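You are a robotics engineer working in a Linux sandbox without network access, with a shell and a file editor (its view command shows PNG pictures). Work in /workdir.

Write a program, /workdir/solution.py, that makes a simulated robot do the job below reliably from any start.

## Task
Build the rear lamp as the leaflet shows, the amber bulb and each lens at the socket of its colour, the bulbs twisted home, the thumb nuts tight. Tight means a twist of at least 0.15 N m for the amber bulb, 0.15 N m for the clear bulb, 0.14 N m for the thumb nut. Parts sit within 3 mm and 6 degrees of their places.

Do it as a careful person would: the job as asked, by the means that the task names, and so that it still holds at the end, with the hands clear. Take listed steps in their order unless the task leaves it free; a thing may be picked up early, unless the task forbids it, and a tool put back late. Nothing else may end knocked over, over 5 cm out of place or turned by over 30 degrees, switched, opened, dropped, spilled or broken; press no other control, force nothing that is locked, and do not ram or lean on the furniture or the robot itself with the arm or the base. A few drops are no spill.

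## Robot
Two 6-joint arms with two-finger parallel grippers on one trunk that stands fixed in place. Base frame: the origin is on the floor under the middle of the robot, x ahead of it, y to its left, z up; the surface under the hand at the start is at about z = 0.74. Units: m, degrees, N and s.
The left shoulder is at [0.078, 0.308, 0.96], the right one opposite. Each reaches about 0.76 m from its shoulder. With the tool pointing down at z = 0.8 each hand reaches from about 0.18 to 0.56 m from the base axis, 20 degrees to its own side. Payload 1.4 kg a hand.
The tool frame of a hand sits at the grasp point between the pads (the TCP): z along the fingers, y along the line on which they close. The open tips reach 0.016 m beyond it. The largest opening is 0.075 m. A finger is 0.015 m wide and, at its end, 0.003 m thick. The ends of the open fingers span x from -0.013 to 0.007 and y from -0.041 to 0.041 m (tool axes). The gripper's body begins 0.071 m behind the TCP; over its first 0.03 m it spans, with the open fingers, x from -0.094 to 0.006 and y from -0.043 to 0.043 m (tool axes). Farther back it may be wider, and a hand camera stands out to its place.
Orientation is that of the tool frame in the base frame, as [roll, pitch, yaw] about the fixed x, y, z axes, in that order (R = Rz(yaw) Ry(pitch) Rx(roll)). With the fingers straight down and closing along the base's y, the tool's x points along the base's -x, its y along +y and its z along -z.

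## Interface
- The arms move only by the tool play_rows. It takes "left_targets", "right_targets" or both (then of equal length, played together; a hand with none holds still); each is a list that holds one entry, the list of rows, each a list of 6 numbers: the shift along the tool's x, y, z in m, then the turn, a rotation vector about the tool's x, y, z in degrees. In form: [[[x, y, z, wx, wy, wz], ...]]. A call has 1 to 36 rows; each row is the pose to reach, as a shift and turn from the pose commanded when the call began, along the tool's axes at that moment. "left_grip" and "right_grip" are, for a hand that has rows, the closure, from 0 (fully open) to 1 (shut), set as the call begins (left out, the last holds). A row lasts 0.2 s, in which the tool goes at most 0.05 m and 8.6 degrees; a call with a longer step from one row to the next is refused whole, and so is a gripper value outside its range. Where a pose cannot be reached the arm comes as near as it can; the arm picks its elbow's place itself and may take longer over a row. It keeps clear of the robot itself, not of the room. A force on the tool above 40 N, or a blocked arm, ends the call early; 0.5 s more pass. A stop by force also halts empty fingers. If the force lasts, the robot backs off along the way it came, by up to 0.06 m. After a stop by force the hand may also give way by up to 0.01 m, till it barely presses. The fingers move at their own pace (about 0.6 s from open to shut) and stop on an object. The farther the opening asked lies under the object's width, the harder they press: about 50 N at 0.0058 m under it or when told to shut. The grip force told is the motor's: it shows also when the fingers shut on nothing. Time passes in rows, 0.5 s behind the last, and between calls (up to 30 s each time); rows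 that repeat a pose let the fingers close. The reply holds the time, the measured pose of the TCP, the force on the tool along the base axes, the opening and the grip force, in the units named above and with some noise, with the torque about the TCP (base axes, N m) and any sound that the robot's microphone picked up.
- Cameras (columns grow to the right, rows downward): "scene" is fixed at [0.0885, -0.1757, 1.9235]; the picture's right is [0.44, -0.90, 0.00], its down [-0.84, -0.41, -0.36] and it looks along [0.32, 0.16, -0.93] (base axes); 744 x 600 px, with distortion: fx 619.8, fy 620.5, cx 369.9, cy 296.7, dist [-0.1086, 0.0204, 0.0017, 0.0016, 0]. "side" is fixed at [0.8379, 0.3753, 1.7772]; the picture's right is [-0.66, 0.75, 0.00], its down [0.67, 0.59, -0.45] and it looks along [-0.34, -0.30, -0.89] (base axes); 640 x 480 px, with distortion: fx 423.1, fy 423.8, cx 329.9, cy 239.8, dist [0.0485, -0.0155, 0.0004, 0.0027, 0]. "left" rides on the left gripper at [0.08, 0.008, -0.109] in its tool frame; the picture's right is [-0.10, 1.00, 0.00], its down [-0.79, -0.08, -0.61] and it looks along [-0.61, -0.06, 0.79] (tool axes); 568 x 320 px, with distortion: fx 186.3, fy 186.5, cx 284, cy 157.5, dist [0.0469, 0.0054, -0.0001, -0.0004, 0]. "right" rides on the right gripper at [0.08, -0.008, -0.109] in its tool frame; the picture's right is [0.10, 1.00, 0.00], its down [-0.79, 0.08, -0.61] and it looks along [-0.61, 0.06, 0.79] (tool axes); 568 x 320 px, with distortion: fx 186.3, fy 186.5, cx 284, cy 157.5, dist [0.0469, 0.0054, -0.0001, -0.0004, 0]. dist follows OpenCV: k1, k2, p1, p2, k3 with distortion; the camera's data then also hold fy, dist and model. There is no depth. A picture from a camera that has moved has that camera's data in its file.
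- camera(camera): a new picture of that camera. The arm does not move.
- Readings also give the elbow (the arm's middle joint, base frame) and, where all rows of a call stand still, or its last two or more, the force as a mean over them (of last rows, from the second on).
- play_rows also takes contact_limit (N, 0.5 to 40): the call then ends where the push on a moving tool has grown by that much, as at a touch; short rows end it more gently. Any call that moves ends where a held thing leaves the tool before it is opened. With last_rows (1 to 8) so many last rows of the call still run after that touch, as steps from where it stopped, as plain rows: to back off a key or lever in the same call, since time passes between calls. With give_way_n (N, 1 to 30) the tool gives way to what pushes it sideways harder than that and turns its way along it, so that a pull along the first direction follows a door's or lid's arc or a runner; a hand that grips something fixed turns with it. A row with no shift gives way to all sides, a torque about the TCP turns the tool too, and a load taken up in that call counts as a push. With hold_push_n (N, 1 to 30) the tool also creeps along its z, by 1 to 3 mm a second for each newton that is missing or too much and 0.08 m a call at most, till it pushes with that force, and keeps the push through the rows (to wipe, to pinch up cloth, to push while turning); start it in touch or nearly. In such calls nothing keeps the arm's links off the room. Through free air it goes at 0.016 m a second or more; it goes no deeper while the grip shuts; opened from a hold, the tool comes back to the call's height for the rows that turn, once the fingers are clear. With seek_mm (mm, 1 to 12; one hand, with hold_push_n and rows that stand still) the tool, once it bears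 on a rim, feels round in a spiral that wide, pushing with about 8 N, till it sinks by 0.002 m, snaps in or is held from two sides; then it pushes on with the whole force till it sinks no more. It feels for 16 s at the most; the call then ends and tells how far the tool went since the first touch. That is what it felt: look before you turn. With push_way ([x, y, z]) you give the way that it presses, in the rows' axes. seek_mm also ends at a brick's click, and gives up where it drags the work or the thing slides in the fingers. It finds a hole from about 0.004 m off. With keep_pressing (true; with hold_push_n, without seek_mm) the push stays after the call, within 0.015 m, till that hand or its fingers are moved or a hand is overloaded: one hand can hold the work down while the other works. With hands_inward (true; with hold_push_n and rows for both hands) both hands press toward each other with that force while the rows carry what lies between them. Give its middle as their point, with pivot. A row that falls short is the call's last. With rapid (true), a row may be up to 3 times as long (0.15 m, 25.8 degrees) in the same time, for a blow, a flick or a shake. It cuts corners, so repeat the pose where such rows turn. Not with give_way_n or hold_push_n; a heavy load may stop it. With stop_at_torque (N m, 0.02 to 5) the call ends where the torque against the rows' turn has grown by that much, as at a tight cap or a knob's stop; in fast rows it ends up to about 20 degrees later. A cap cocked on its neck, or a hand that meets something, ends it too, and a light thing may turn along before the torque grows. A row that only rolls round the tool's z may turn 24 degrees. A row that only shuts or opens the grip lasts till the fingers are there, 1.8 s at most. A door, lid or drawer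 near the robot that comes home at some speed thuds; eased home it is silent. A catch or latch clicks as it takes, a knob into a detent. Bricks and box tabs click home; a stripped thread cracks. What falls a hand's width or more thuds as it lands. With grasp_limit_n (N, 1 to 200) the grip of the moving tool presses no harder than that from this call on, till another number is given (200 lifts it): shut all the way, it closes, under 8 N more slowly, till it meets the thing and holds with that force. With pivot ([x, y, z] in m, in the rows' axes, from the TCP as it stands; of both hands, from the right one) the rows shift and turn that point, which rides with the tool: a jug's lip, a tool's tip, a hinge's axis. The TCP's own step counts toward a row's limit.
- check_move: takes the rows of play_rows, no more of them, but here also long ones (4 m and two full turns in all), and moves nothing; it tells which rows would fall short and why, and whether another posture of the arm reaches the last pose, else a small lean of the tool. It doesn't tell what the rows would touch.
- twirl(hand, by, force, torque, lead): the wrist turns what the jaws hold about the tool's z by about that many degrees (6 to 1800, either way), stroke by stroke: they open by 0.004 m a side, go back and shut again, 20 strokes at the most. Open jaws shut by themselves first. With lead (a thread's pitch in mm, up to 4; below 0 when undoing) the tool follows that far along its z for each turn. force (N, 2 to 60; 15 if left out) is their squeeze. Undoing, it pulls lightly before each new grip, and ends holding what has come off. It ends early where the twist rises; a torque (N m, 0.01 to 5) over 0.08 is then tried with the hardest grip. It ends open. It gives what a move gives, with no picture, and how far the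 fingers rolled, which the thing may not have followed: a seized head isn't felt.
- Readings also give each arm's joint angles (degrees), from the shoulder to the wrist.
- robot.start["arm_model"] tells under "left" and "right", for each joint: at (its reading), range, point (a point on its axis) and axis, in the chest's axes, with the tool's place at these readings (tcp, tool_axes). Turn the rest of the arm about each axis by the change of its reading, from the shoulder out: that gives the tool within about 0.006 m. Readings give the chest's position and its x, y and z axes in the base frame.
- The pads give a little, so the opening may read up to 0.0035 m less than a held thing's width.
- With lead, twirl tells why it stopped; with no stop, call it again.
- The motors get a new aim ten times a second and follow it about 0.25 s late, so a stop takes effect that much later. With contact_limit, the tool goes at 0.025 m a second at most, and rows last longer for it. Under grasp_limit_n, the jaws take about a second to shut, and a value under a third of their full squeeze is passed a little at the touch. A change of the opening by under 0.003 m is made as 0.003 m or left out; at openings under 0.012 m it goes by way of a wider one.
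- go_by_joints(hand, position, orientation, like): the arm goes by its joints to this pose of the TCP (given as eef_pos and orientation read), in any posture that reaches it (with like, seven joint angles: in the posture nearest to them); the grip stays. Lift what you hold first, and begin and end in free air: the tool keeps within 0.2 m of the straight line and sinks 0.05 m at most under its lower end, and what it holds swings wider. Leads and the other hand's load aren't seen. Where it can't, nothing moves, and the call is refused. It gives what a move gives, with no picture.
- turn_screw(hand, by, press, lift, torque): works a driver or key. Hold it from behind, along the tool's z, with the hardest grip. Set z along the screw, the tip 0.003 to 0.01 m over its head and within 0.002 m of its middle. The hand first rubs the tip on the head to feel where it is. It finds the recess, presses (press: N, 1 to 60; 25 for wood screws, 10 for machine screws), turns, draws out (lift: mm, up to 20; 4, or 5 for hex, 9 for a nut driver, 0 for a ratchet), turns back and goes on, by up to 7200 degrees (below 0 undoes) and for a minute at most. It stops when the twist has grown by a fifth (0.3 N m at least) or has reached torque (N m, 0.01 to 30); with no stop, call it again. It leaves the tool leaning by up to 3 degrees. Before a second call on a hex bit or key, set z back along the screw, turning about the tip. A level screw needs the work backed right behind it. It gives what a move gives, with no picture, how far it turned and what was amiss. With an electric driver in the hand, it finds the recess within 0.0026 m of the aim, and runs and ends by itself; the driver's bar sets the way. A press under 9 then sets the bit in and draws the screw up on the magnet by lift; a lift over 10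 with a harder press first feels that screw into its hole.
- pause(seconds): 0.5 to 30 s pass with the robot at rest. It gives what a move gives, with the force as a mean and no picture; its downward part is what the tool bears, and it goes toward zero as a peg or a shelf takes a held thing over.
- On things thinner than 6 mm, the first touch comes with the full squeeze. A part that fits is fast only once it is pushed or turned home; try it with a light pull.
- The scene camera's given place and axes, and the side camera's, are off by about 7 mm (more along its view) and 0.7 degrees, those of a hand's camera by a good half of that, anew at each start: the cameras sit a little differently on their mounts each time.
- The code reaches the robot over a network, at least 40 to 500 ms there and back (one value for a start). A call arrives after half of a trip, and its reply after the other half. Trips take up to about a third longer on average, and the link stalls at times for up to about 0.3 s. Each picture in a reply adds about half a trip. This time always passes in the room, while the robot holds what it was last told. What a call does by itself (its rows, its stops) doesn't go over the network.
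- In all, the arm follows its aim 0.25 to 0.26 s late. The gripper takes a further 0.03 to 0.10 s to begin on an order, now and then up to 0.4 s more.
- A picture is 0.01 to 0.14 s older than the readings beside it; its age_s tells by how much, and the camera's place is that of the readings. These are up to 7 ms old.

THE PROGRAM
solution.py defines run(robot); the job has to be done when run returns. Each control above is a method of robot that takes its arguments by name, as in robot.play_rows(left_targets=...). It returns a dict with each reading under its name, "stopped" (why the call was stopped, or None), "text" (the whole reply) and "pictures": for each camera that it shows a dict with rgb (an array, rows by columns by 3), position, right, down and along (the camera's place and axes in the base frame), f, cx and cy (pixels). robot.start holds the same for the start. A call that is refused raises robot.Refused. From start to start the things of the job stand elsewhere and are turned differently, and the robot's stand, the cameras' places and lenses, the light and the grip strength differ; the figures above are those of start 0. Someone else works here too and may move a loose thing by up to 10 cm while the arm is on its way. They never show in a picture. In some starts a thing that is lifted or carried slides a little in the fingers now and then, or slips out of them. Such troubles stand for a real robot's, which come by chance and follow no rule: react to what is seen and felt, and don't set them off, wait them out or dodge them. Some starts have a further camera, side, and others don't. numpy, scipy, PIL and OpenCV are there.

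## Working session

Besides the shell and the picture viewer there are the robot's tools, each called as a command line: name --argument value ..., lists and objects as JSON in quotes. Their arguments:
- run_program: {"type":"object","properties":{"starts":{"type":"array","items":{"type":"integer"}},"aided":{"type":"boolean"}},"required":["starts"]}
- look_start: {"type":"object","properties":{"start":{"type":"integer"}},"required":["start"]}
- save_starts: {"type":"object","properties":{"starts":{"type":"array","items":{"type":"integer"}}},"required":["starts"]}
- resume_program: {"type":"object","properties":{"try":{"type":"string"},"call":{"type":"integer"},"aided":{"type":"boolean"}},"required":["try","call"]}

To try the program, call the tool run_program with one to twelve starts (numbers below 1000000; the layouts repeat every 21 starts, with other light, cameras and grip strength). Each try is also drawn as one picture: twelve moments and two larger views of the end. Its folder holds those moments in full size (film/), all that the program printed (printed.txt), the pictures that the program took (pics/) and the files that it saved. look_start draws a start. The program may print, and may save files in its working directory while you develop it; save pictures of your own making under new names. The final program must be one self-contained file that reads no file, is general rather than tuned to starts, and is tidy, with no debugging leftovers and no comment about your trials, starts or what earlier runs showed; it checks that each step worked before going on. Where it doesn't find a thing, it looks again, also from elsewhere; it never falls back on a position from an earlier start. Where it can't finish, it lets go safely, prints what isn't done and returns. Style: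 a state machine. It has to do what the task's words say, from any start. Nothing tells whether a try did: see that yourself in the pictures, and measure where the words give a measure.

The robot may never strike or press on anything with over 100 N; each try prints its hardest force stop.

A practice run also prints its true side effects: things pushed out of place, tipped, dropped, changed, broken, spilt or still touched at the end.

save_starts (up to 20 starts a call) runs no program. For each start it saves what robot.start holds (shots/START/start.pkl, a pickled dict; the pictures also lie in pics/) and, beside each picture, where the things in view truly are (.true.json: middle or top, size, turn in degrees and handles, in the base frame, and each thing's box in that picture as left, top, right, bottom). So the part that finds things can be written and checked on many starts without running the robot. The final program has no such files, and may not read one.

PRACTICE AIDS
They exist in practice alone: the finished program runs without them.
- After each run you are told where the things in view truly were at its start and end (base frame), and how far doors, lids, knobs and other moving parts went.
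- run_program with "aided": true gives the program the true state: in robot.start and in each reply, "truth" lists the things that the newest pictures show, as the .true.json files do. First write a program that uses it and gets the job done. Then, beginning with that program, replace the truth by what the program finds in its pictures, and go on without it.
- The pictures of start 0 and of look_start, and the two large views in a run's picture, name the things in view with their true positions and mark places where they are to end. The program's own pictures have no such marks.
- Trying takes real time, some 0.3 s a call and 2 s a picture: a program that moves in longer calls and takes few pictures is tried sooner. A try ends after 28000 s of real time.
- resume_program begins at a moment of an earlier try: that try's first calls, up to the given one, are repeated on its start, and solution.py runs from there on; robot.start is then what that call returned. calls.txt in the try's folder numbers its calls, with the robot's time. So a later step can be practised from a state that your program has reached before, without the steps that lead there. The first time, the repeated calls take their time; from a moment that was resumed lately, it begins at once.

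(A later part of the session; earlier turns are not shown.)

```bash
cd /workdir && cat src/p7_hands.py src/p4_arm.py
```

```text
# ---------------------------------------------------------------- what the hands do

PARKED_SWING = rad(90)
SLIDE = np.diag(np.r_[np.array([3, 0.3, 3]) * MM, rad([2, 8, 2])] ** 2)
PADS = np.array([0, 0, 10 * MM])
TIGHT, SNUG, RUBBING = 0.27, 0.19, 0.08


class Hands:
    """The skills. One arm at a time is out over the bench; the other waits at the side."""

    def __init__(self, world):
        self.world, self.arm = world, None

    def park(self, arm=None):
        arm, self.arm = arm or self.arm, None
        if arm:
            way = Planner(self.world, arm.held).route(arm, np.r_[arm.q[0], FOLDED[1:]])
            arm.travel(way + [np.r_[SIDE[arm.hand] * PARKED_SWING, FOLDED[1:]]], 0.22)

    def go(self, arm, T, opening=None):
        goal = arm.reading_for(T)
        if np.isnan(goal).any():
            raise Trouble(f"the {arm.hand} arm cannot reach that far")
        if arm is not self.arm:
            self.park()
            self.arm = arm
            arm.travel([np.r_[np.clip(goal[0], -rad(45), rad(45)), FOLDED[1:]]], 0.22)
        if opening is not None and abs(arm.width - opening) > 2 * MM:
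            arm.open(opening)
        arm.travel(Planner(self.world, arm.held).route(arm, goal), 0.12 if arm.held else 0.2)

    def rise(self, height=0.05):
        arm = self.arm
        if np.isnan(arm.reading_for(shift(z=height) @ arm.T)).any():
            arm.travel([arm.q + RAISE * height / 0.08], 0.06)
        else:
            arm.glide(shift(z=height) @ arm.T, free=False)

    def view(self, point, distance, turn=0.0, arms=None):
        """Brings a camera, with open fingers, to where it sees a point well."""
        self.go(*Planner(self.world).viewpoint(point, distance, turn, arms), OPENING)

    def expect(self, item):
        """Looks at a thing that has to be in view, and gives the picture."""
        item.loosen(spread(0.4, 0.02, 0.02, 0.15))
        view = self.world.look(self.arm, item)
        if not self.world.identify(self.arm, view, item):
            item.status = Status.SPOTTED
            raise Trouble(f"the {item.name} is not where it was")
        return view

    def see_held(self, view):
        """Fits the held part to a picture, where it was gripped or, if it has slid in the fingers, near there."""
        arm, part = self.arm, self.arm.held
        carry = lever(part.T[:3, 3] - apply(arm.T, PADS)) @ part.axes()
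        part.loosen(carry @ SLIDE @ carry.T / 40)
        self.world.observe(arm, view, part, [Stance(part.T, carry @ SLIDE @ carry.T, 0.15)], sure=0.6)

    # Carrying

    def pick_up(self, part, way):
        """Tells whether the part is held; it is left alone if it turns out to lie otherwise than planned for."""
        arm = way.arm

        def tool(height=0.0):
            return shift(z=height) @ part.T @ way.spin @ way.grip.tool

        planned = tool()
        self.go(arm, tool(0.05), part.opening)
        for height in (0.022, 0.0):
            self.expect(part)
            change = gap(planned, tool())
            if norm(change[:3]) > 8 * MM or norm(change[3:]) > rad(10):
                self.rise(0.03)
                return False
            arm.glide(tool(height), 0.04, free=height > 0)
        part.status = Status.SPOTTED
        arm.settle(tool(), 2 * MM, 2.5 * MM)
        if gap(tool(), arm.T)[2] > 6 * MM:
            raise Trouble(f"the fingers did not get down to the {part.name}")
        arm.shut(part.force)
        if not part.widths[0] < arm.width < part.widths[1]:
            raise Trouble(f"the grip on the {part.name} is {arm.width / MM:.0f} mm wide")
        local = inv(arm.T) @ part.T @ way.spin
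        local[1, 3] -= apply(local, way.grip.tool[:3, 3])[1]
        carry = lever(arm.T[:3, :3] @ (local[:3, 3] - PADS))
        part.put(arm.T @ local, carry @ part.in_hand @ carry.T, arm)
        part.status, part.nudges, arm.held, arm.held_width = Status.KNOWN, 0, part, arm.width
        self.rise()
        self.see_held(self.world.picture(arm))
        return True

    def end_spin(self, goal):
        """The spin in which the held part can best be brought to a pose."""
        arm, part = self.arm, self.arm.held
        planner = Planner(self.world, part, lenient=True)
        cost, i = planner.cheapest(arm, goal @ part.spins @ inv(part.local), part.release)
        return part.spins[i] if cost < np.inf else None

    def let_go(self, T, cov, parent=None):
        part = self.arm.held
        part.put(T, cov, parent)
        self.arm.open(part.release)
        self.rise()

    def set_down(self, goal):
        arm, part, spin = self.arm, self.arm.held, self.end_spin(goal)
        if spin is None:
            raise Trouble(f"there is no way to put the {part.name} down")
        self.go(arm, shift(z=0.04) @ goal @ spin @ inv(part.local))
        self.see_held(self.world.look(arm))
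        arm.glide(shift(z=-2 * MM) @ goal @ spin @ inv(part.local), 0.04, free=False)
        part.status = Status.SPOTTED
        self.let_go(shift(*gap(goal @ spin, part.T)[:2]) @ goal, spread(2.5, 0.3, 0.3, 3))
        self.world.identify(arm, self.world.look(arm, part), part)

    def put_aside(self):
        """Puts the held part down: a plate on its rest, any other at a free spot clear of the housing."""
        part, housing = self.arm.held, self.world.housing
        if isinstance(part, Plate):
            goals = [self.world.rests[part].T @ shift(z=part.raised)]
        else:
            around = apply(housing.T, box((-200, 200), (-90, 90), (0, 0)))
            spots = Planner(self.world, part).free_spots(part, [around])
            spots.sort(key=lambda spot: spot[0] + 5 * norm(spot[1] - part.middle()[:2]))
            goals = [T for _, (x, y) in spots for T in part.set_downs(x, y)]
        self.set_down(next((T for T in goals if self.end_spin(T) is not None), goals[0]))

    def stir(self, T, radius):
        """Slides the tool from a pose out to a circle, round it, and back."""
        a = np.linspace(0, 3 * np.pi, 16)[1:]
        r = radius * np.minimum(np.minimum(a, 3 * np.pi - a) / (np.pi / 2), 1)
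        self.arm.follow([self.arm.reading_for(shift(x, y) @ T) for x, y in zip(r * np.cos(a), r * np.sin(a))], free=False)

    def fit(self):
        """Lowers the held part into its seat, and lets go."""
        arm, part, housing = self.arm, self.arm.held, self.world.housing
        spin = self.end_spin(part.at_release(housing))
        if spin is None:
            raise Trouble(f"there is no way to bring the {part.name} to its seat")

        def tool(height):
            return part.over_seat(housing, height) @ spin @ inv(part.local)

        self.go(arm, tool(part.hover + 0.035))
        self.see_held(self.expect(housing))
        for _ in range(3):
            arm.glide(tool(part.hover), 0.04)
            self.see_held(self.world.look(arm))
            arm.settle(tool(part.hover), 0.9 * MM)
            if self.feel_in(part, tool):
                part.status, part.turned = Status.SEATED, 0.0
                return self.let_go(part.over_seat(housing, part.seat), part.in_seat, housing)
            self.rise(part.hover - part.mouth)
        raise Trouble(f"the {part.name} does not go in")

    def feel_in(self, part, tool):
        """Sinks the hovering part a little past the mouth of its seat, and stirs it there while it is caught.
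        A nut sinks too little on its stud to feel that, so it is always stirred, and then looked at."""
        arm, housing, is_nut = self.arm, self.world.housing, isinstance(part, Nut)
        probe = max(part.mouth - 7 * MM, part.aim)

        def offset():
            return gap(tool(probe), arm.T)[:3]

        arm.sink(tool(probe)[2, 3])
        centre = shift(*np.clip(-offset()[:2], -2 * MM, 2 * MM), 1 * MM) @ tool(probe)
        for radius in (2.5 * MM, 4 * MM):
            if is_nut or offset()[2] > 3.5 * MM:
                self.stir(centre, radius)
        housing.loosen(spread(1, 0.02, 0.02, 0.4))
        if is_nut:
            self.see_held(self.world.look(arm))
            return norm(offset()[:2]) < 2.2 * MM and 0 < offset()[2] < 8 * MM
        if offset()[2] > 4 * MM:
            return False
        if part.aim < probe - 3 * MM:
            arm.glide(shift(z=tool(part.aim)[2, 3] - arm.T[2, 3]) @ arm.T, 0.03, free=False)
        return True

    def rub_in(self, part, hanging):
        """Presses with the shut fingertips on the highest point of a hanging part, and draws and stirs it to its seat."""
        point = max(part.presses, key=lambda p: apply(hanging, p)[2])
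        start = apply(hanging, point)
        poses = np.array([pinch_above(start, pitch, yaw) for pitch in (0, 15, 30) for yaw in rad(np.arange(0, 360, 15))])
        planner = Planner(self.world, part, lenient=True)
        (cost, i), arm = min(((planner.cheapest(arm, shift(z=2 * MM) @ poses, 0), arm) for arm in self.world.arms),
                             key=lambda way: way[0])
        if cost < np.inf:
            self.go(arm, shift(z=0.03) @ poses[i], 0)
            self.world.look(arm)
            arm.glide(shift(z=-5 * MM) @ poses[i], 0.03, free=False)
            for radius in (2.5 * MM, 5 * MM):
                self.stir(shift(*(apply(part.T, point) - start)[:2], -6 * MM) @ poses[i], radius)
            self.rise()

    # Turning

    def turn_home(self, part, arm, pitch, first, last):
        """Turns a bulb or a nut clockwise, stroke by stroke, until it is tight."""
        housing = self.world.housing

        def tool(yaw):
            return pose(p=part.over_seat(housing, 0)[:3, 3]) @ part.turn_grip(pitch, yaw)

        def swing(start, end, free):
            count = int(np.ceil(abs(end - start) / rad(7.5)))
            arm.follow([arm.reading_for(tool(yaw)) for yaw in np.linspace(start, end, count + 1)[1:]], free)

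        first = min(first, (first + last) / 2 + rad(part.most_turn) / 4)
        self.go(arm, shift(z=0.05) @ tool(first), part.turn_opening)
        self.expect(housing)
        arm.glide(tool(first), 0.04)
        for stroke in itertools.takewhile(lambda _: part.turned <= part.most_turn, itertools.count()):
            if stroke % 3 == 0:
                self.expect(housing)
            yaw, torque, snug = first - rad(7), 0.0, 0
            swing(first, yaw, True)
            idle = arm.moment[2]
            arm.shut(50)
            if not part.widths[0] < arm.width < part.widths[1]:
                self.world.doubt(part, arm.width < part.widths[0])
                raise Trouble(f"the grip on the seated {part.name} is {arm.width / MM:.0f} mm wide")
            while yaw > last and torque < TIGHT and snug < 4:
                step = 4 if torque > RUBBING else np.clip(part.easy_turn - part.turned, 14, 75)
                step = min(rad(step), yaw - last + 1e-6)
                swing(yaw, yaw - step, False)
                yaw, part.turned, torque = yaw - step, part.turned + deg(step), arm.moment[2] - idle
                snug = snug + 1 if torque > SNUG else 0
            arm.open(part.turn_opening)
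            housing.loosen(spread(1, 0.02, 0.02, 0.4 if torque < RUBBING else 3))
            if torque >= TIGHT or snug >= 4:
                self.world.tick_off(part)
                return self.rise()
            swing(yaw, first, True)
        self.world.doubt(part, True)
        raise Trouble(f"the {part.name} does not get tight")

    # Hauling the housing

    def pull(self, stud, pull):
        """Pinches a stud and draws the housing along the bench by it."""
        world, housing = self.world, self.world.housing
        planner = Planner(world, housing)
        height = 44 * MM if world.bezel.parent is housing else 36 * MM
        steps = [shift(*pull * t) for t in np.linspace(0, 1, 5)]

        def tool(pitch, yaw):
            return pinch_above(apply(housing.T, (stud, 0, height)), pitch, yaw)

        options = []
        for arm, pitch, turn in itertools.product(world.arms, range(0, 56, 5), rad([0, -30, 30])):
            yaw = heading(apply(housing.T, (stud, 0, 0)) + np.r_[pull / 2, 0] - ARM_BASE[arm.hand]) + turn
            poses = np.array(steps) @ tool(pitch, yaw)
            cost = planner.strain(arm, poses).max() + (pitch / 35) ** 2 + abs(turn)
            options.append((cost + max(planner.crowding(T, 0.02) for T in poses) if cost < 9 else np.inf, arm, pitch, yaw))
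        cost, arm, pitch, yaw = min(options, key=lambda option: option[0])
        if cost == np.inf:
            raise Trouble("no hand can pull the housing")
        before = housing.T
        self.go(arm, shift(z=0.05) @ tool(pitch, yaw), 36 * MM)
        self.expect(housing)
        if norm(gap(before, housing.T)[:2]) > 0.01:
            return
        arm.glide(tool(pitch, yaw), 0.04, free=False)
        arm.shut(20)
        if not 2 * MM < arm.width < 22 * MM:
            raise Trouble("the fingers missed the stud")
        start, held = tool(pitch, yaw), arm.T
        housing.status = Status.SPOTTED
        try:
            arm.glide(steps[-1] @ start, 0.05, free=False)
            short = pull - gap(held, arm.T)[:2]
            if 6 * MM < norm(short) < 0.03:
                arm.glide(shift(*short) @ steps[-1] @ start, 0.04, free=False)
        finally:
            housing.put(on_bench(*trailed(place_of(housing.T), stud, gap(held, arm.T)[:2])), spread(6, 0.3, 0.1, 4))
        arm.open(30 * MM)
        self.rise()


# ---------------------------------------------------------------- an arm

# The errors of an arm: zeros and gains of its joints, their sag, its foot, its camera's mount, and a rest that drifts.
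ZERO, GAIN, SAG, FOOT, MOUNT, DRIFT = (slice(*ends) for ends in itertools.pairwise((0, 6, 12, 15, 21, 27, 33)))
DRIFT_VARIANCE = np.diag(spread(0.6, 0.6, 0.1, 0.1))
MID_POSTURE = rad([0, 35, 95, 50, 0, 0])
BACKLASH = rad([0.12, 0.08, 0.04, 0.03, 0.06, 0.08])
PARTING_SPEED = rad(6)
ROWS, ROW_TIME = 36, 0.2


class Trouble(Exception):
    """Something is not as expected; the robot has to step back and look again."""


def overhang(q):
    """How far the hand stands out from the shoulder, the elbow and the wrist."""
    links = np.sin(np.cumsum(q[..., 1:4], -1) - (0, ELBOW_BEND, 0)) * (UPPER_ARM, FOREARM, 0.2)
    return np.cumsum(links[..., ::-1], -1)[..., ::-1]


def eased(length, step):
    """Fractions of a way that start and end gently and advance by step at most."""
    n = 1
    while True:
        pace = np.minimum(np.minimum(np.arange(1, n + 1), np.arange(n, 0, -1)) / 3, 1)
        if pace.sum() * step >= length:
            return np.cumsum(pace) / pace.sum()
        n += 1


class Arm:
    """Joint readings q, the true tool pose T that they stand for, and moves that allow for the joints' friction."""

    def __init__(self, robot, hand, belief):
        self.robot, self.hand, self.belief = robot, hand, belief
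        self.errors, self.play_taken = np.zeros(DRIFT.stop), np.zeros(6)
        self.q, self.held, self.held_width = None, None, 0.0
        self.read(robot.start)
        self.aim, self.aim_known = self.q.copy(), False
        self.mount = inv(forward(hand, self.q)[0]) @ View(robot.start["pictures"][hand]).told
        self.drag_scale = np.ones((2, 6))
        self.seen_at = self.q.copy()
        belief.reset(self, self.prior())

    def prior(self):
        sigma = np.r_[rad([1, 1, 1, 4, 4, 4]), [0.006] * 6, rad([0.8] * 3), [7 * MM] * 3, rad([0.3, 0.3, 0.01]),
                      [3 * MM] * 3, rad([0.4] * 3), np.sqrt(DRIFT_VARIANCE)]
        # The wrong zeros turn the hand, but leave its tip near its place.
        mix, T = np.eye(len(sigma)), forward(self.hand, MID_POSTURE)[0]
        for j, dq in enumerate(np.eye(6) * 1e-5):
            mix[FOOT, j][:3] = -gap(T, forward(self.hand, MID_POSTURE + dq)[0])[:3] / 1e-5
        return mix @ np.diag(sigma ** 2) @ mix.T

    # The model of the arm

    def slip(self, q, errors):
        """True joint angles less their readings."""
        d = errors[ZERO] + errors[GAIN] * (q - MID_POSTURE)
        d[..., 1:4] += errors[SAG] * (overhang(q) - overhang(MID_POSTURE))
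        return d

    def foot(self, errors):
        home = pose(p=ARM_BASE[self.hand])
        return moved(home, errors[FOOT]) @ inv(home)

    def tool(self, errors):
        q = self.q - self.play_taken + self.slip(self.q, errors)
        return moved(self.foot(errors) @ forward(self.hand, q)[0], errors[DRIFT])

    def tool_at(self, q):
        true = forward(self.hand, q + self.slip(q, self.errors))[0]
        return moved(self.foot(self.errors) @ true, self.errors[DRIFT])

    def camera(self, errors):
        return self.tool(errors) @ moved(self.mount, errors[MOUNT])

    def reading_for(self, T):
        q = inverse(self.hand, inv(self.foot(self.errors)) @ moved(T, -self.errors[DRIFT]))
        return q - self.slip(q - self.slip(q, self.errors), self.errors)

    def jacobian(self, model):
        T = model(self.errors)
        return np.array([gap(T, model(self.errors + d)) for d in np.eye(len(self.errors)) * 1e-6]).T / 1e-6

    def blocks(self):
        return [(self, self.jacobian(self.tool))]

    def nudge(self, d):
        self.errors = self.errors + d
        self.T = self.tool(self.errors)

    # Readings

    def read(self, reply):
        hand = self.hand
        turn = Rotation.from_euler("xyz", reply[f"{hand}_orientation"], degrees=True).as_matrix()
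        j, flip = reply[f"{hand}_joint angles"], -SIDE[hand]
        told = rad([flip * j[0], j[1], j[3], j[4], flip * (j[5] - 90), flip * j[6]])
        self.set_joints(self.refined(told, pose(turn, reply[f"{hand}_eef_pos"]), rad(0.4)))
        self.width, self.squeeze = reply[f"{hand}_grip_width"], reply[f"{hand}_gripper_force"]
        self.force, self.moment = np.array(reply[f"{hand}_contact_force"]), np.array(reply[f"{hand}_moment"])

    def refined(self, q, T, most):
        """The joint angles for a pose as read, unless they are far from the rougher angles q."""
        fine = inverse(self.hand, T)
        return fine if np.abs(fine - q).max() < most else q

    def set_joints(self, q):
        if self.q is not None:
            self.play_taken = np.clip(self.play_taken + q - self.q, -BACKLASH, BACKLASH)
        self.q = q
        self.T = self.tool(self.errors)

    def picture(self):
        for _ in range(3):
            view = View(self.robot.camera(camera=self.hand)["pictures"][self.hand])
            told = view.told @ inv(self.mount)
            if norm(gap(forward(self.hand, self.q)[0], told)[:3]) < 2.5 * MM:
                self.set_joints(self.refined(self.q, told, rad(1)))
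                break
            self.read(self.robot.pause(seconds=1))
        keep = np.ones(len(self.errors))
        keep[DRIFT] = np.exp(-norm((self.q - self.seen_at) * (1, 1, 1, 0.5, 0.5, 0.3)) / rad(40))
        self.belief.fade(self, keep, np.r_[np.zeros(DRIFT.start), DRIFT_VARIANCE])
        self.nudge(self.errors * (keep - 1))
        self.seen_at = self.q.copy()
        view.T = self.camera(self.errors)
        return view

    def bulk(self):
        """Sets of points that each span one piece of the arm."""
        joints, around = forward(self.hand, self.q)[1], box((-55, 55), (-55, 55), (-55, 55))
        return ([np.vstack([a + around, b + around]) for a, b in itertools.pairwise(joints)]
                + [apply(self.T, box((-125, 15), (-85, 85), (-190, 40))),
                   apply(self.T, box((0, 110), (-30, 30), (-140, -90)))])

    # Moves

    def drag(self, q, way):
        """How far the aim must lead joints that turn the given way."""
        load = np.abs(overhang(q))
        size = rad([0.3, 0.3 + 2.6 * load[0], 0.4 + 1.3 * load[1], 0.7, 0.65, 0.6])
        return way * size * np.where(way > 0, *self.drag_scale)

    def play(self, aims, grip=None, **options):
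        """Plays rows of joint aims."""
        self.resync()
        aims = np.clip(aims, JOINT_LOW - rad(2), JOINT_HIGH + rad(2))
        poses = [forward(self.hand, self.aim)[0]]
        for q in aims:
            d = gap(poses[-1], forward(self.hand, q)[0])
            n = int(max(norm(d[:3]) / 0.048, norm(d[3:]) / rad(8.3))) + 1
            poses += [moved(poses[-1], d * k / n) for k in range(1, n + 1)]
        if grip is not None:
            options[f"{self.hand}_grip"] = float(np.clip(1 - grip / OPENING, 0, 1))
        for first in range(0, len(poses) - 1, ROWS):
            steps = [inv(poses[first]) @ T for T in poses[first + 1:first + 1 + ROWS]]
            rows = [[*map(float, D[:3, 3]), *map(float, deg(rotvec(D[:3, :3])))] for D in steps]
            reply = self.robot.play_rows(**{f"{self.hand}_targets": [rows]}, **options)
            self.read(reply)
            if reply["stopped"] or "out of reach" in reply["text"]:
                self.aim_known = False
            if reply["stopped"]:
                raise Trouble(f"the {self.hand} arm stopped: {reply['stopped']}")
            if self.held and self.width < self.held_width / 2:
                raise Trouble(f"the {self.held.name} slipped out")
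        self.aim = aims[-1]

    def resync(self):
        """Makes the aim known again, after a call that changed it by itself."""
        if not self.aim_known:
            T = forward(self.hand, self.q)[0]
            angles = Rotation.from_matrix(T[:3, :3]).as_euler("xyz", degrees=True)
            self.aim, self.aim_known = self.q.copy(), True
            self.read(self.robot.go_by_joints(hand=self.hand, position=T[:3, 3].tolist(), orientation=angles.tolist()))

    def paced(self, path):
        """Adds rows where the true joints part quickly from their readings, which they do only at a slow pace."""
        if np.isnan(path).any():
            raise Trouble(f"the {self.hand} arm cannot reach that far")
        path = np.vstack([self.q, path])
        apart = np.nan_to_num(inverse(self.hand, np.array([self.tool_at(q) for q in path])) - path)
        counts = np.abs(np.diff(apart, axis=0)).max(1) // (PARTING_SPEED * ROW_TIME) + 1
        return [a + (b - a) * (k + 1) / n for a, b, n in zip(path, path[1:], counts) for k in range(int(n))]

    def follow(self, path, free=True):
        """Takes the joints through the given readings, leading each by its friction, which free moves measure."""
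        self.resync()
        aims, at, way = [], self.q.copy(), np.zeros(6)
        for q in self.paced(path):
            turning = np.abs(q - at) > rad(0.08) + BACKLASH
            way = np.where(turning, np.sign(q - at), way)
            at = np.where(turning, q, at)
            aims.append(np.where(way == 0, self.aim, q + self.drag(q, way)))
        self.play(aims)
        if free and self.aim_known:
            size = (self.aim - self.q) / self.drag(self.q, np.where(way == 0, 1, way))
            for j in np.nonzero(way)[0]:
                self.drag_scale[int(way[j] < 0), j] *= 1 + 0.3 * np.clip(size[j] - 1, -0.5, 0.5)

    def travel(self, stops, speed):
        """Goes through joint space by way of the readings stops."""
        path = []
        for start, goal in itertools.pairwise([self.q, *stops]):
            samples = [forward(self.hand, start + t * (goal - start))[0] for t in np.linspace(0, 1, 13)]
            steps = np.array([gap(A, B) for A, B in itertools.pairwise(samples)])
            length = 12 * np.maximum(norm(steps[:, :3], axis=1), 0.3 * norm(steps[:, 3:], axis=1)).max()
            path += [start + t * (goal - start) for t in eased(length, speed * ROW_TIME)]
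        self.follow(path)

    def glide(self, T, speed=0.06, free=True):
        """Takes the tool along a straight line to the true pose T."""
        d = gap(self.T, T)
        length = max(norm(d[:3]), 0.2 * norm(d[3:]))
        self.follow([self.reading_for(moved(self.T, t * d)) for t in eased(length, speed * ROW_TIME)], free)

    def settle(self, T, across, up=np.inf):
        """Comes down to T again and again in the same way, each time allowing for what it missed by before."""
        allowance = np.zeros(3)
        for _ in range(5):
            miss = gap(T, self.T)[:3]
            if norm(miss[:2]) < across and abs(miss[2]) < up:
                break
            allowance -= 0.5 * np.clip(miss, -5 * MM, 5 * MM)
            goal, above = (self.reading_for(shift(*allowance + UP * z) @ T) for z in (0, 8 * MM))
            if np.isnan([goal, above]).any():
                break
            way = np.where(goal > above, 1, -1)
            run_up = np.maximum(np.abs(goal - above), rad([0.5, 0, 0.5, 0.8, 0.8, 0.8])) * way
            lead = self.drag(goal, way)
            self.play([goal - run_up - lead] * 3 + [goal + lead - t * run_up for t in (1, 0.7, 0.4, 0.15, 0)])

    def sink(self, height):
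        """Goes on straight down to a height, with the leads that the joints have."""
        way = [shift(z=t * (height - self.T[2, 3])) @ self.T for t in eased(abs(height - self.T[2, 3]), 5 * MM)]
        path = self.reading_for(np.array(way)) - self.reading_for(self.T) + self.q
        self.play(np.array(self.paced(path)) + self.aim - self.q)

    def open(self, width):
        self.held = None
        for _ in range(3):
            self.play([self.q], grip=width)
            if abs(self.width - width) < 4 * MM:
                break

    def shut(self, force):
        for _ in range(4):
            before = self.width
            self.play([self.q], grip=0, grasp_limit_n=force)
            if self.squeeze > 0.3 * force and abs(self.width - before) < 0.7 * MM:
                break


class FixedCamera:
    """A camera in the room, whose true place is a little off its given one."""

    def __init__(self, robot, name, belief):
        self.robot, self.name, self.errors = robot, name, np.zeros(6)
        self.told = View(robot.start["pictures"][name]).told
        belief.reset(self, spread(7, 10, 0.7, 0.7))

    def camera(self, errors):
        return moved(self.told, errors)

    def jacobian(self, model):
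        return np.eye(6)

    def nudge(self, d):
        self.errors = self.errors + d

    def picture(self):
        view = View(self.robot.camera(camera=self.name)["pictures"][self.name])
        view.T = self.camera(self.errors)
        return view
```

```bash
cd /workdir && cat src/p5a_parts.py
```

```text
# ---------------------------------------------------------------- the things of the job

class Status(enum.IntEnum):
    LOST = 0        # its place is unknown
    SPOTTED = 1     # found by its colour and plan
    KNOWN = 2       # its outline was fitted in a picture from nearby
    SEATED = 3      # in the lamp
    DONE = 4        # in the lamp, and checked or turned home


def turns(count, span=2 * np.pi):
    return [rot_z(a) for a in np.arange(count) * span / count]


ALL_ROUND = np.array([pose(R) for R in turns(36)])
END_FOR_END = np.array([pose(R) for R in turns(2)])
SEAT_TOLERANCE = 3.5 * MM

# A way to hold a part: the tool's pose in the part's frame.
Grip = collections.namedtuple("Grip", "tool cost")
# A way in which a part may lie, with its covariance; the unusual ones must fit better by their handicap.
Stance = collections.namedtuple("Stance", "T cov handicap")


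def pinch(point, pitch, depth, yaw=0.0):
    """The tool, leant by pitch degrees, with a point between its pads and depth short of their tips."""
    return pose(pointing_down(yaw, rad(pitch), yaw), point) @ shift(z=depth - FINGER[0, 0])


def pinch_above(point, pitch, yaw=0.0):
    """As pinch, with the lowest corner of the tips at the height of the point."""
    G = pinch(point, pitch, 4 * MM, yaw)
    return shift(z=point[2] - apply(G, TIP)[:, 2].min()) @ G


class Item(Thing):
    """A thing that is looked for on the bench, by its stuff and by its section at a height."""
    stuff, section, raised = "other", 0.0, 0.0
    headings = turns(45, np.pi)
    doubt = spread(5, 0.3, 0.1, 2)

    def __init__(self, belief, name, shape, extras=()):
        super().__init__(belief, name, shape, extras)
        self.status = Status.LOST

    def resting(self, R, x, y, floor=0.0):
        """Its pose with the axes R, its middle over x, y and its lowest point at the height floor."""
        p = (x, y, 0) - R @ self.shape.centre
        return pose(R, (p[0], p[1], BENCH + floor - (self.shape.cloud @ R[2]).min()))

    def spot(self, overview, world):
        poses = [self.resting(R, 0, 0, self.raised) for R in self.headings]
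        return overview.find(self.stuff, self.shape, poses, self.raised + self.section)

    def stances(self, world):
        return [Stance(self.T, spread(30, 0.1, 0.1, 8), 0.15)]


class Leaflet(Item):
    """A sheet that leans back from its foot."""
    SLOPE = pose(rot_y(rad(-59)))

    def __init__(self, belief):
        super().__init__(belief, "leaflet", LEAFLET_FOOT, [(LEAFLET_SHEET, self.SLOPE @ shift(LEAFLET_SHEET.half[0]))])

    def spot(self, overview, world):
        across, up = np.linspace(-0.2, 0.2, 9), (0.008, 0.04, 0.1, 0.17, 0.25)
        sheet = apply(self.SLOPE, [(s, y, 0) for s in up for y in across])
        beside = apply(self.SLOPE, [(s, y, 0) for s in up[:4] for y in (-0.225, 0.225)])
        before = np.array([(-0.01, y, 0) for y in across])
        front, right, left = world.edges
        best, reach = np.array([front + 0.45, (right + left) / 2, 0]), np.array([0.25, 0.45, rad(24)])
        for counts in ((37, 61, 13), (11, 11, 9)):
            places = best + reach * np.stack(np.meshgrid(*[np.linspace(-1, 1, n) for n in counts]), -1).reshape(-1, 3)
            inside, *outside = (overview.mean(self.stuff, P, places) for P in (sheet, beside, before))
            scores = inside - np.mean(outside, 0)
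            best, reach = places[scores.argmax()], reach * 3 / counts
        return scores.max(), on_bench(*best)


class Block(Item):
    stuff, section = "wood", 6 * MM


class Rest(Item):
    """The rack that a plate lies on at the start."""

    def __init__(self, belief, plate):
        super().__init__(belief, f"rest of the {plate.name}", REST_SPINE,
                         [(REST_BAR, shift(x)) for x in (-0.115, -0.037, 0.037, 0.115)])
        self.put(shift(z=-plate.raised) @ plate.T, spread(0.1, 0.1, 0.01, 0.01))
        self.status = Status.KNOWN


class Housing(Item):
    stuff, section = "black", 20 * MM

    def __init__(self, belief):
        glands = [(GLAND, spin @ shift(0.108, 0.047, 0.004)) for spin in END_FOR_END]
        super().__init__(belief, "housing", HOUSING,
                         glands + [(SOCKET, shift(x)) for x in SOCKETS] + [(STUD, shift(x)) for x in STUDS])
        self.sockets, self.fitted = {}, []

    def features(self):
        return self.pieces() + [(part.shape, part.local) for part in self.fitted]

    def spot(self, overview, world):
        top = next((plate for plate in (world.bezel, world.seal) if plate.parent is self), None)
        if top is None:
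            score, T = super().spot(overview, world)
        else:
            poses = [on_bench(0, 0, heading(R[:, 0]), top.seat) for R in self.headings]
            score, T = overview.find(top.stuff, top.shape, poses, top.seat + top.section)
            T = shift(z=-top.seat) @ T
        return score, T @ END_FOR_END[int(T[:3, 0] @ self.T[:3, 0] < 0)]

    def read_sockets(self, view):
        """Tells the colour of each socket, if the picture shows all three."""
        rings = [apply(self.T, circle(9.3 * MM, 26.5 * MM, 0, x)[:, :3]) for x in SOCKETS]
        if all(view.shows(ring).mean() > 0.7 for ring in rings):
            pixels = [np.round(view.project(ring[view.shows(ring)])).astype(int) for ring in rings]
            r, g, b = np.log([view.rgb[u[:, 1], u[:, 0]].mean(0) + 4 for u in pixels]).T
            clear = np.argmin(r - b)
            red, amber = sorted({0, 1, 2} - {clear}, key=lambda i: g[i] - b[i])
            self.sockets = {"amber": SOCKETS[amber], "red": SOCKETS[red], "clear": SOCKETS[clear]}


class Part(Item):
    """A loose part of the lamp. Heights are those of its foot over the bench, when it is over its seat: it hovers
    for a last look, is caught at the mouth if it is off, and is aimed down to aim. presses are points to rub it in by."""
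    headings, spins = turns(1), ALL_ROUND
    side_tilt, presses, details = None, (), []
    in_hand, in_seat = spread(1.2, 0.8, 1.5, 1.5), spread(0.8, 0.6, 1, 0.1)
    seat_x, most_turn, turned, nudges = 0.0, 0, 0.0, 0

    def features(self):
        return self.pieces() + [(shape, np.eye(4)) for shape in self.details]

    def may_be_rubbed(self):
        return bool(self.presses) and self.nudges < 3

    def over_seat(self, housing, height, x=None):
        return housing.T @ shift(self.seat_x if x is None else x, 0, height)

    def at_release(self, housing, x=None):
        return self.over_seat(housing, max(self.seat, self.aim) + 3 * MM, x)

    def upright(self, x, y, floor=0.0):
        return self.resting(np.eye(3), x, y, floor)

    def on_side(self, x, y, count, floor=0.0):
        return [self.resting(R @ rot_y(rad(self.side_tilt)), x, y, floor) for R in turns(count)]

    def stance(self, T, cov, handicap):
        carry = lever(T[:3, 3] - apply(T, self.shape.centre))
        return Stance(T, carry @ cov @ carry.T, handicap)

    def stances(self, world):
        x, y, _ = self.middle()
        floors = world.floors(self)
        found = [self.stance(self.upright(x, y, floor), spread(7, 0.3, 0.2, 0.1), 0.03) for floor in floors]
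        found += [self.stance(self.upright(x, y, floor), spread(7, 5, 9, 0.1), 0.1) for floor in floors[-1:]]
        if self.side_tilt:
            found += [self.stance(T, spread(7, 1, 3, 12), 0.15) for T in self.on_side(x, y, 12)]
        return found

    def stances_at_seats(self, world):
        """In each seat nearby, and caught on its way in."""
        found = []
        for x in world.seats(self):
            seat = self.over_seat(world.housing, self.seat, x)
            if norm(seat[:2, 3] - self.middle()[:2]) < 0.04:
                lean = min(15, deg(8 * MM / self.shape.radius))
                found += [Stance(seat, self.in_seat, 0.0), self.stance(shift(z=0.01) @ seat, spread(4, 7, lean, 1), 0.1)]
        return found

    def set_downs(self, x, y):
        return [self.upright(x, y)]


class Reflector(Part):
    stuff, section, side_tilt, details = "chrome", 26 * MM, 62.8, [REFLECTOR_WALL]
    grips = [Grip(pinch_above((0, 0, 21.5 * MM), p), (p / 30) ** 2) for p in range(-45, 66, 5)]
    widths, opening, release, force = (46 * MM, 57 * MM), 68 * MM, 63 * MM, 35
    seat, hover, mouth, aim = 8 * MM, 40 * MM, 26.5 * MM, 7 * MM

    def __init__(self, belief):
        super().__init__(belief, "reflector", REFLECTOR)


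class Bulb(Part):
    side_tilt, details = 82, [BULB_CAP]
    grips = [Grip(pinch((0, 0, GLOBE), p, 6 * MM), (p / 50) ** 2) for p in range(-130, 131, 5)]
    widths, opening, release, force = (20 * MM, 28 * MM), 40 * MM, 36 * MM, 30
    seat, hover, mouth, aim = 13 * MM, 36 * MM, 26.5 * MM, 10 * MM
    in_hand = spread(1.2, 0.8, 3, 3)
    easy_turn, most_turn, turn_opening = 40, 260, 38 * MM

    def __init__(self, belief, colour):
        super().__init__(belief, f"{colour} bulb", BULB[colour])
        self.colour, self.stuff = colour, "amber" if colour == "amber" else "grey"

    def spot(self, overview, world):
        found = [overview.find(self.stuff, self.shape, self.on_side(0, 0, 24), 11 * MM)]
        holes = world.bulb_holes()
        if len(holes):
            found.append(overview.find(self.stuff, self.shape, [self.upright(0, 0, 4 * MM)], 4 * MM + GLOBE,
                                       lambda P: norm(P[..., None, :2] - holes, axis=-1).min(-1) < 7 * MM))
        return max(found, key=lambda option: option[0])

    def stances(self, world):
        x, y, _ = self.middle()
        found = [self.stance(T, spread(6, 1, 3, 12), 0.03)
                 for floor in world.floors(self) for T in self.on_side(x, y, 12, floor)]
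        return found + [self.stance(self.upright(*hole, 4 * MM), spread(2.5, 1, 2, 0.1), 0.0)
                        for hole in world.bulb_holes() if norm(hole - (x, y)) < 0.035]

    def set_downs(self, x, y):
        return self.on_side(x, y, 8)

    def turn_grip(self, pitch, yaw):
        return pinch((0, 0, self.seat + GLOBE), pitch, 6.5 * MM, yaw)


class Lens(Part):
    section = 18 * MM
    grips = [Grip(pinch_above((0, 0, 11 * MM), p), (p / 30) ** 2) for p in range(-20, 56, 5)]
    widths, opening, release, force = (52 * MM, 62 * MM), 73 * MM, 67 * MM, 25
    seat, hover, mouth, aim = 32 * MM, 52 * MM, 40 * MM, 30 * MM
    presses = [(0, 0, 38 * MM)]

    def __init__(self, belief, colour):
        super().__init__(belief, f"{colour} lens", LENS[colour])
        self.colour = self.stuff = colour


class Nut(Part):
    stuff, section = "black", 9 * MM
    grips = [Grip(pinch_above((0, 0, 4 * MM), p), (p / 18) ** 2) for p in range(-10, 51, 5)]
    widths, opening, release, force = (15 * MM, 22 * MM), 36 * MM, 30 * MM, 30
    seat, hover, mouth, aim = 48 * MM, 56 * MM, 49 * MM, 44 * MM
    in_hand = spread(1.5, 0.4, 0.7, 0.7)
    easy_turn, most_turn, turn_opening = 1800, 3400, 32 * MM

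    def __init__(self, belief):
        super().__init__(belief, "thumb nut", NUT)

    def turn_grip(self, pitch, yaw):
        return pinch_above((0, 0, self.seat - min(self.turned / 360, 6) * MM + 5 * MM), pitch, yaw)


class Plate(Part):
    """Is held by the web between two holes, and drops the last of its way, as the fingers cannot follow."""
    headings, spins, raised = Item.headings, END_FOR_END, 17 * MM
    in_hand, in_seat = spread(1.5, 1, 1.5, 1.5), spread(0.8, 0.4, 0.08, 0.3)

    @staticmethod
    def web_grips(thickness):
        """The tips reach 6 mm under the plate, and the fingers cross it midway on the web."""
        grips, depth = [], 6 * MM + thickness / 2
        edges = np.vstack([np.linspace(TIP[0], TIP[1], 40), np.linspace(TIP[0], (FINGER_FRONT, 0, -0.01), 40),
                           np.linspace(TIP[1], (FINGER[3, 1], 0, FINGER[3, 0]), 40)])
        for pitch, yaw in itertools.product(range(-30, 61, 3), (np.pi / 2, -np.pi / 2)):
            G = pinch_above((PITCH / 2 * MM, 0, -6 * MM), pitch, yaw)
            P = apply(G, edges)
            across = P[np.abs(P[:, 2] - P[:, 2].min() - depth) < 0.5 * MM, 1]
            grips.append(Grip(shift(y=-(across.min() + across.max()) / 2) @ G, (pitch / 30) ** 2))
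        return grips

    def stances(self, world):
        x, y, _ = self.middle()
        R = rot_z(heading(self.T[:3, 0]))
        return [Stance(self.resting(R, x, y, self.raised), spread(25, 0.3, 0.2, 8), 0.1),
                Stance(self.T, spread(15, 10, 5, 8), 0.15)]

    def set_downs(self, x, y):
        return []


class Seal(Plate):
    stuff, section, grips = "blue", 1 * MM, Plate.web_grips(SEAL.height)
    widths, opening, release, force = (14 * MM, 29 * MM), 36 * MM, 27 * MM, 25
    seat, hover, mouth, aim = 30 * MM, 66 * MM, 49 * MM, 47 * MM
    presses = [(x * MM, 0, SEAL.height) for x in (-PITCH / 2, PITCH / 2)]

    def __init__(self, belief):
        super().__init__(belief, "seal", SEAL)


class Bezel(Plate):
    stuff, section, grips = "grey", 4 * MM, Plate.web_grips(BEZEL.height)
    widths, opening, release, force = (10 * MM, 25 * MM), 30 * MM, 20 * MM, 40
    seat, hover, mouth, aim = 36 * MM, 80 * MM, 70 * MM, 65 * MM
    presses = [(x * MM, 0, BEZEL.height) for x in (-120, 120)]

    def __init__(self, belief):
        super().__init__(belief, "bezel", BEZEL)
```

```bash
cd /workdir && cat src/p5b_world.py src/p4b_survey.py
```

```text
# ---------------------------------------------------------------- the world as known

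class World:
    """Both arms, the cameras and all things, kept up to date by pictures."""

    def __init__(self, robot):
        self.belief = belief = Belief()
        self.arms = [Arm(robot, hand, belief) for hand in HANDS]
        self.cameras = [FixedCamera(robot, name, belief) for name in ("scene", "side") if name in robot.start["pictures"]]
        self.housing, self.seal, self.bezel = Housing(belief), Seal(belief), Bezel(belief)
        self.leaflet = Leaflet(belief)
        self.blocks = [Block(belief, "reflector block", REFLECTOR_BLOCK, [(PEG, shift(x)) for x in (-0.08, 0, 0.08)]),
                       Block(belief, "bulb block", BULB_BLOCK)]
        self.lenses = [Lens(belief, colour) for colour in ("red", "amber", "clear")]
        self.reflectors = [Reflector(belief) for _ in SOCKETS]
        self.nuts = [Nut(belief) for _ in STUDS]
        self.bulbs = [Bulb(belief, colour) for colour in ("amber", "clear", "clear")]
        self.small_parts = self.lenses + self.reflectors + self.nuts + self.bulbs
        self.items = [self.leaflet, self.housing, self.seal, self.bezel] + self.blocks + self.small_parts
        self.rests, self.false_hits, self.mishaps, self.edges = {}, [], [], None

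    def things(self, *ignore):
        """All things whose place is known, at least roughly."""
        return [t for t in self.items + list(self.rests.values()) if t.status > Status.LOST and t not in ignore]

    def seats(self, part):
        """The free places along the housing that a part may go to."""
        sockets = self.housing.sockets
        if not sockets:
            return []
        if isinstance(part, Plate):
            return [0.0]
        if isinstance(part, Lens) or isinstance(part, Bulb) and part.colour == "amber":
            return [sockets[part.colour]]
        places = STUDS if isinstance(part, Nut) else [sockets["red"], sockets["clear"]] if isinstance(part, Bulb) else SOCKETS
        taken = [t.seat_x for t in self.small_parts if type(t) is type(part) and t.status >= Status.SEATED]
        return [x for x in places if x not in taken]

    def tick_off(self, part):
        part.status = Status.DONE
        if not part.most_turn:
            self.housing.fitted.append(part)

    @staticmethod
    def doubt(part, for_good=False):
        """A part may not be in its seat after all, and has to be looked for."""
        part.put(part.T, spread(5, 3, 3, 3))
        part.status, part.nudges = Status.SPOTTED, 4 if for_good else part.nudges + 1

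    def notice_seated(self, part):
        """Takes a part that is found in a free seat, or near enough to be rubbed in, as seated, unless that was in vain."""
        near = 0.025 if part.may_be_rubbed() else SEAT_TOLERANCE
        for x in self.seats(part) if part.nudges < 4 else ():
            seat = part.over_seat(self.housing, part.seat, x)
            d = gap(seat, part.T)
            if max(norm(d[:2]), d[2], -d[2] - 7 * MM, tilt_of(part.T) * part.shape.radius) < near:
                part.put(seat, part.in_seat, self.housing)
                part.seat_x, part.status = x, Status.SEATED

    def bulb_holes(self):
        block = self.blocks[1]
        holes = apply(block.T, [(x, 0, 0) for x, _ in block.shape.holes])[:, :2]
        return holes if block.status > Status.LOST else holes[:0]

    def floors(self, part):
        """The heights of the bench and of the broad things that a part may be lying on."""
        below = [t for t in self.things(part, self.leaflet) if isinstance(t.shape, Slab)
                 and (np.abs(apply(inv(t.T), part.middle())[:2]) < t.shape.half + 0.015).all()]
        return [0.0] + sorted(t.T[2, 3] + t.shape.height - BENCH for t in below)[-1:]

    # Finding things in the whole picture

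    def survey(self, eye):
        """Looks for all lost things in one picture of a fixed camera or a hand."""
        view = self.picture(eye)
        overview = Overview(view)
        if eye is self.cameras[0]:
            self.edges = overview.bench_edges()
        front, right, left = self.edges
        overview.cover([(x, y, BENCH) for x in (front + 3 * MM, Overview.FAR) for y in (right + 6 * MM, left - 6 * MM)],
                       0, inside=False)
        for P in [P for arm in self.arms if eye in self.cameras for P in arm.bulk()]:
            overview.cover(P)
        for thing in self.things():
            self.rule_out(overview, thing)
        for least, item in itertools.product((0.48, 0.28), self.items):
            if item.status == Status.LOST:
                self.spot(eye, overview, item, least if item in self.small_parts else 0.3)

    def spot(self, eye, overview, item, least):
        free = overview.free
        for name, P in self.false_hits:
            if name == item.name:
                overview.cover(P)
        if item is self.blocks[1] and self.blocks[0].status > Status.LOST:
            overview.cover(self.blocks[0].cloud())
        score, T = item.spot(overview, self)
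        overview.free = free
        if score < least:
            return
        item.put(T, item.doubt + spread(60, 0, 0, 0))
        sight = unit(T[:3, 3] - overview.view.T[:3, 3])
        information = np.zeros((6, 6))
        information[:3, :3] = (np.eye(3) - np.outer(sight, sight)) / (3 * MM) ** 2
        self.take_in(eye, overview.view, item, Sighting(T, information))
        item.status = Status.SPOTTED
        self.rule_out(overview, item)

    def rule_out(self, overview, thing):
        """Keeps the search for other things off this one. Parts may stand on the blocks, so these stay open."""
        if not isinstance(thing, Block):
            P = thing.cloud()
            P = np.vstack([P, P * (1, 1, 0) + UP * BENCH]) if isinstance(thing.shape, Slab) else P
            overview.cover(P, 4 if isinstance(thing.shape, Slab) else 2)

    # Fitting outlines

    def picture(self, eye):
        """A picture in which the camera's own gripper is marked as blind."""
        view = eye.picture()
        if eye in self.arms:
            for sign in (1, -1):
                for near, far in itertools.pairwise(apply(eye.T, finger_corners(eye.width, sign))):
                    view.blank(np.vstack([near, far]), 3)
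            view.blank(apply(eye.T, box((-94, 7), (-50, 50), (-100, -70))), 5)
        return view

    def apparent(self, eye, thing):
        carry = lever(thing.T[:3, 3] - eye.camera(eye.errors)[:3, 3])
        return thing.blocks() + [(eye, -carry @ eye.jacobian(eye.camera))]

    def sight(self, arm, view, thing, stance=None):
        """Fits a thing to the picture, where it is expected or in the given stance."""
        view.T = arm.camera(arm.errors)
        cov = self.belief.expected(self.apparent(arm, thing))
        own = self.housing.fitted if thing is self.housing else []
        others = [piece for t in self.things(thing, *own) for piece in t.placed()]
        if stance is None:
            return locate(view, thing.features(), thing.T, cov, others)
        return locate(view, thing.features(), stance.T, cov + stance.cov, others)

    def take_in(self, eye, view, thing, sighting):
        seen = inv(view.T) @ sighting.T
        self.belief.learn(self.apparent(eye, thing), lambda: gap(thing.T, eye.camera(eye.errors) @ seen),
                          sighting.information)

    def observe(self, arm, view, thing, stances=(), sure=0.8):
        """Takes in the stance that fits best, the expected one first. Tells whether any fitted."""
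        best, chosen = self.sight(arm, view, thing), None
        merit = best.evidence()
        for stance in () if best.good(sure) else stances:
            sighting = self.sight(arm, view, thing, stance)
            if sighting.evidence(stance.handicap) > max(merit, LEAST_EVIDENCE) and self.has_room(thing, sighting.T):
                best, chosen, merit = sighting, stance, sighting.evidence(stance.handicap)
        if merit <= 0:
            return False
        if chosen is not None:
            thing.put(chosen.T, chosen.cov + spread(3, 0, 0, 0), thing.parent)
        self.take_in(arm, view, thing, best)
        return True

    def has_room(self, thing, T):
        """Whether a small part could be at T without sticking in a thing whose place is well known."""
        P = apply(T, thing.shape.cloud)
        solids = [piece for t in self.things(thing) if t.status >= Status.KNOWN for piece in t.placed()]
        return thing not in self.small_parts or all(shape.distance(apply(inv(A), P)).min() > -4 * MM for shape, A in solids)

    def landmarks(self, view):
        """The things that help to tell where the hand is, broad ones first."""
        return [t for t in [self.housing, self.bezel, self.seal] + self.lenses + self.reflectors + self.nuts
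                if t.status == Status.KNOWN and t.parent is None
                and norm(t.middle() - view.T[:3, 3]) < 0.28 + t.shape.radius and view.shows(t.cloud()).mean() > 0.35]

    def look(self, arm, *leave):
        """Takes a hand picture and learns from the landmarks in it, but for the given things."""
        view = self.picture(arm)
        for thing in self.landmarks(view):
            if thing not in leave:
                sighting = self.sight(arm, view, thing)
                if sighting.good(0.7, 20):
                    self.take_in(arm, view, thing, sighting)
        return view

    def identify(self, arm, view, item):
        """Finds out how a thing lies that is about where it is believed to be."""
        sure = 0.8 if item.status >= Status.KNOWN else 0.9
        stances = item.stances(self) + (item.stances_at_seats(self) if isinstance(item, Part) else [])
        if not self.observe(arm, view, item, stances, sure):
            return False
        item.status = Status.KNOWN
        if isinstance(item, Part):
            self.notice_seated(item)
        if item is self.housing and not item.sockets:
            view.T = arm.camera(arm.errors)
            item.read_sockets(view)
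        return True

    def learn_mount(self, arm):
        """Tells from the outline of the open fingers how the camera sits on the hand."""
        view = arm.picture()
        fingers = Thing(self.belief, "fingers", Fingers())
        fingers.put(arm.T, spread(0.2, 0.4, 0.1, 0.1), arm)
        sighting = locate(view, fingers.pieces(), fingers.T, self.belief.expected(self.apparent(arm, fingers)))
        if sighting.good(0.6, 60):
            self.take_in(arm, view, fingers, sighting)
        return sighting.good(0.6, 60)


# ---------------------------------------------------------------- finding things on the bench

class Overview:
    """Tells the stuffs in a picture by their colour against the bench, and finds things by their plan."""
    NEAR, REACHED, FAR, WIDE = 0.15, 0.83, 0.95, 0.8

    def __init__(self, view):
        self.view = view
        r, g, b = cv2.split(np.log(cv2.GaussianBlur(view.rgb.astype(np.float32), (0, 0), 0.6) + 8))
        colour = np.dstack([(r + g + b) / 3, r - g, b - g])
        P = self.grid(0.01, 0).reshape(-1, 3)
        P = P[view.shows(P) & (np.abs(P[:, 0] - 0.55) < 0.2) & (np.abs(P[:, 1]) < 0.55)]
        column, row = np.round(view.project(P)).astype(int).T
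        x, y = np.meshgrid(np.linspace(-1, 1, view.width), np.linspace(-1, 1, view.height))
        terms, samples = np.dstack([x ** 0, x, y, x * x, x * y, y * y]), colour[row, column]
        bench = np.median(samples, 0)
        for tolerance in (1.5, 1, 0.7):
            plain = (np.abs(samples - bench) / (0.12, 0.05, 0.05)).max(1) < tolerance
            smooth = np.linalg.lstsq(terms[row, column][plain], samples[plain], rcond=None)[0]
            bench = terms[row, column] @ smooth
        light, red, blue = cv2.split((colour - terms @ smooth).astype(np.float32))
        grey = ramp(blue, 0.015, 0.05) * ramp(np.abs(red), 0.25, 0.12)
        self.stuffs = {
            "bench": ramp(np.abs(light), 0.35, 0.25) * ramp(np.hypot(red, blue), 0.08, 0.05),
            "black": ramp(light, -0.4, -0.65) * grey,
            "blue": ramp(red, -0.3, -0.6) * ramp(blue, 0.25, 0.45),
            "grey": grey * ramp(light, -0.7, -0.45),
            "clear": grey * ramp(light, -0.3, -0.12),
            "wood": ramp(red, 0.08, 0.15) * ramp(red, 0.45, 0.35) * ramp(blue, -0.15, -0.25),
            "amber": ramp(red, 0.33, 0.42) * ramp(blue, -0.45, -0.65),
            "red": ramp(red, 0.5, 0.8) * ramp(blue, -0.6, -0.3),
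            "chrome": np.maximum(ramp(light, -0.25, -0.45), grey * ramp(light, 0, -0.2))
                      * ramp(blue, -0.3, -0.15) * ramp(np.abs(red), 0.35, 0.2)}
        self.stuffs["other"] = 1 - self.stuffs["bench"]
        self.free = 1 - view.blind

    def grid(self, step, height):
        x, y = np.meshgrid(np.arange(self.NEAR, self.FAR, step), np.arange(-self.WIDE, self.WIDE, step), indexing="ij")
        return np.dstack([x, y, np.full_like(x, BENCH + height)])

    def sample(self, stuff, P):
        u = self.view.project(P).astype(np.float32)
        return cv2.remap(self.stuffs[stuff] * self.free, u[..., 0], u[..., 1], cv2.INTER_LINEAR)

    def mean(self, stuff, P, places):
        """The share of a stuff at the points P of a thing, for each of its places x, y, yaw."""
        u = self.view.project(at_places(P, places)).astype(np.float32)
        return cv2.remap(self.stuffs[stuff], u[..., 0], u[..., 1], cv2.INTER_LINEAR).mean(1)

    def bench_edges(self):
        """The x of the bench's front, and the y of its right and its left end."""
        P = self.grid(2 * MM, 0)
        xs, ys, bench = P[:, 0, 0], P[0, :, 1], self.sample("bench", P)
        front = xs[np.argmax(cv2.blur(bench[:, np.abs(ys) < 0.45], (1, 3)).mean(1) > 0.4)]
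        inside = ys[bench[(xs > front) & (xs < front + 0.4)].mean(0) > 0.4]
        return front, inside[0], inside[-1]

    def cover(self, P, margin=1, inside=True):
        """Rules out the part of the picture that the points span, or all but that part."""
        hull = cv2.convexHull(np.round(self.view.project(P)).astype(np.int32))
        mask = cv2.polylines(cv2.fillConvexPoly(np.zeros_like(self.free), hull, 1), [hull], True, 1, 2 * margin + 1)
        self.free = self.free * (mask != inside)

    def find(self, stuff, shape, poses, height, allowed=None):
        """The best score for the section of a shape at a height, in one of the poses about the origin, and its pose."""
        long = shape.radius > 0.08
        step = 4 * MM if long else 2 * MM
        P = self.grid(step, height)
        plan, n = self.sample(stuff, P), int((shape.radius + 0.02) / step)
        x, y = np.mgrid[-n:n + 1, -n:n + 1] * step
        barred = P[..., 0] > self.REACHED if allowed is None else ~allowed(P)
        found = []
        for T in poses:
            local = apply(inv(T), np.dstack([x, y, np.full_like(x, BENCH + height)]))
            d = shape.distance(local)
            within, around = d < -0.5 * MM, (d > 3 * MM) & (d < 10 * MM)
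            ends = np.abs(local[..., 0]) > shape.half[0] - shape.corner / 2 if long else x > 0
            kernel = within / within.sum() - sum(side / side.sum() for side in (around & ends, around & ~ends)) / 2
            score = np.where(barred, -1, cv2.filter2D(plan, -1, kernel, borderType=cv2.BORDER_REPLICATE))
            i = np.unravel_index(score.argmax(), score.shape)
            found.append((score[i], shift(*P[i][:2]) @ T))
        return max(found, key=lambda option: option[0])
```

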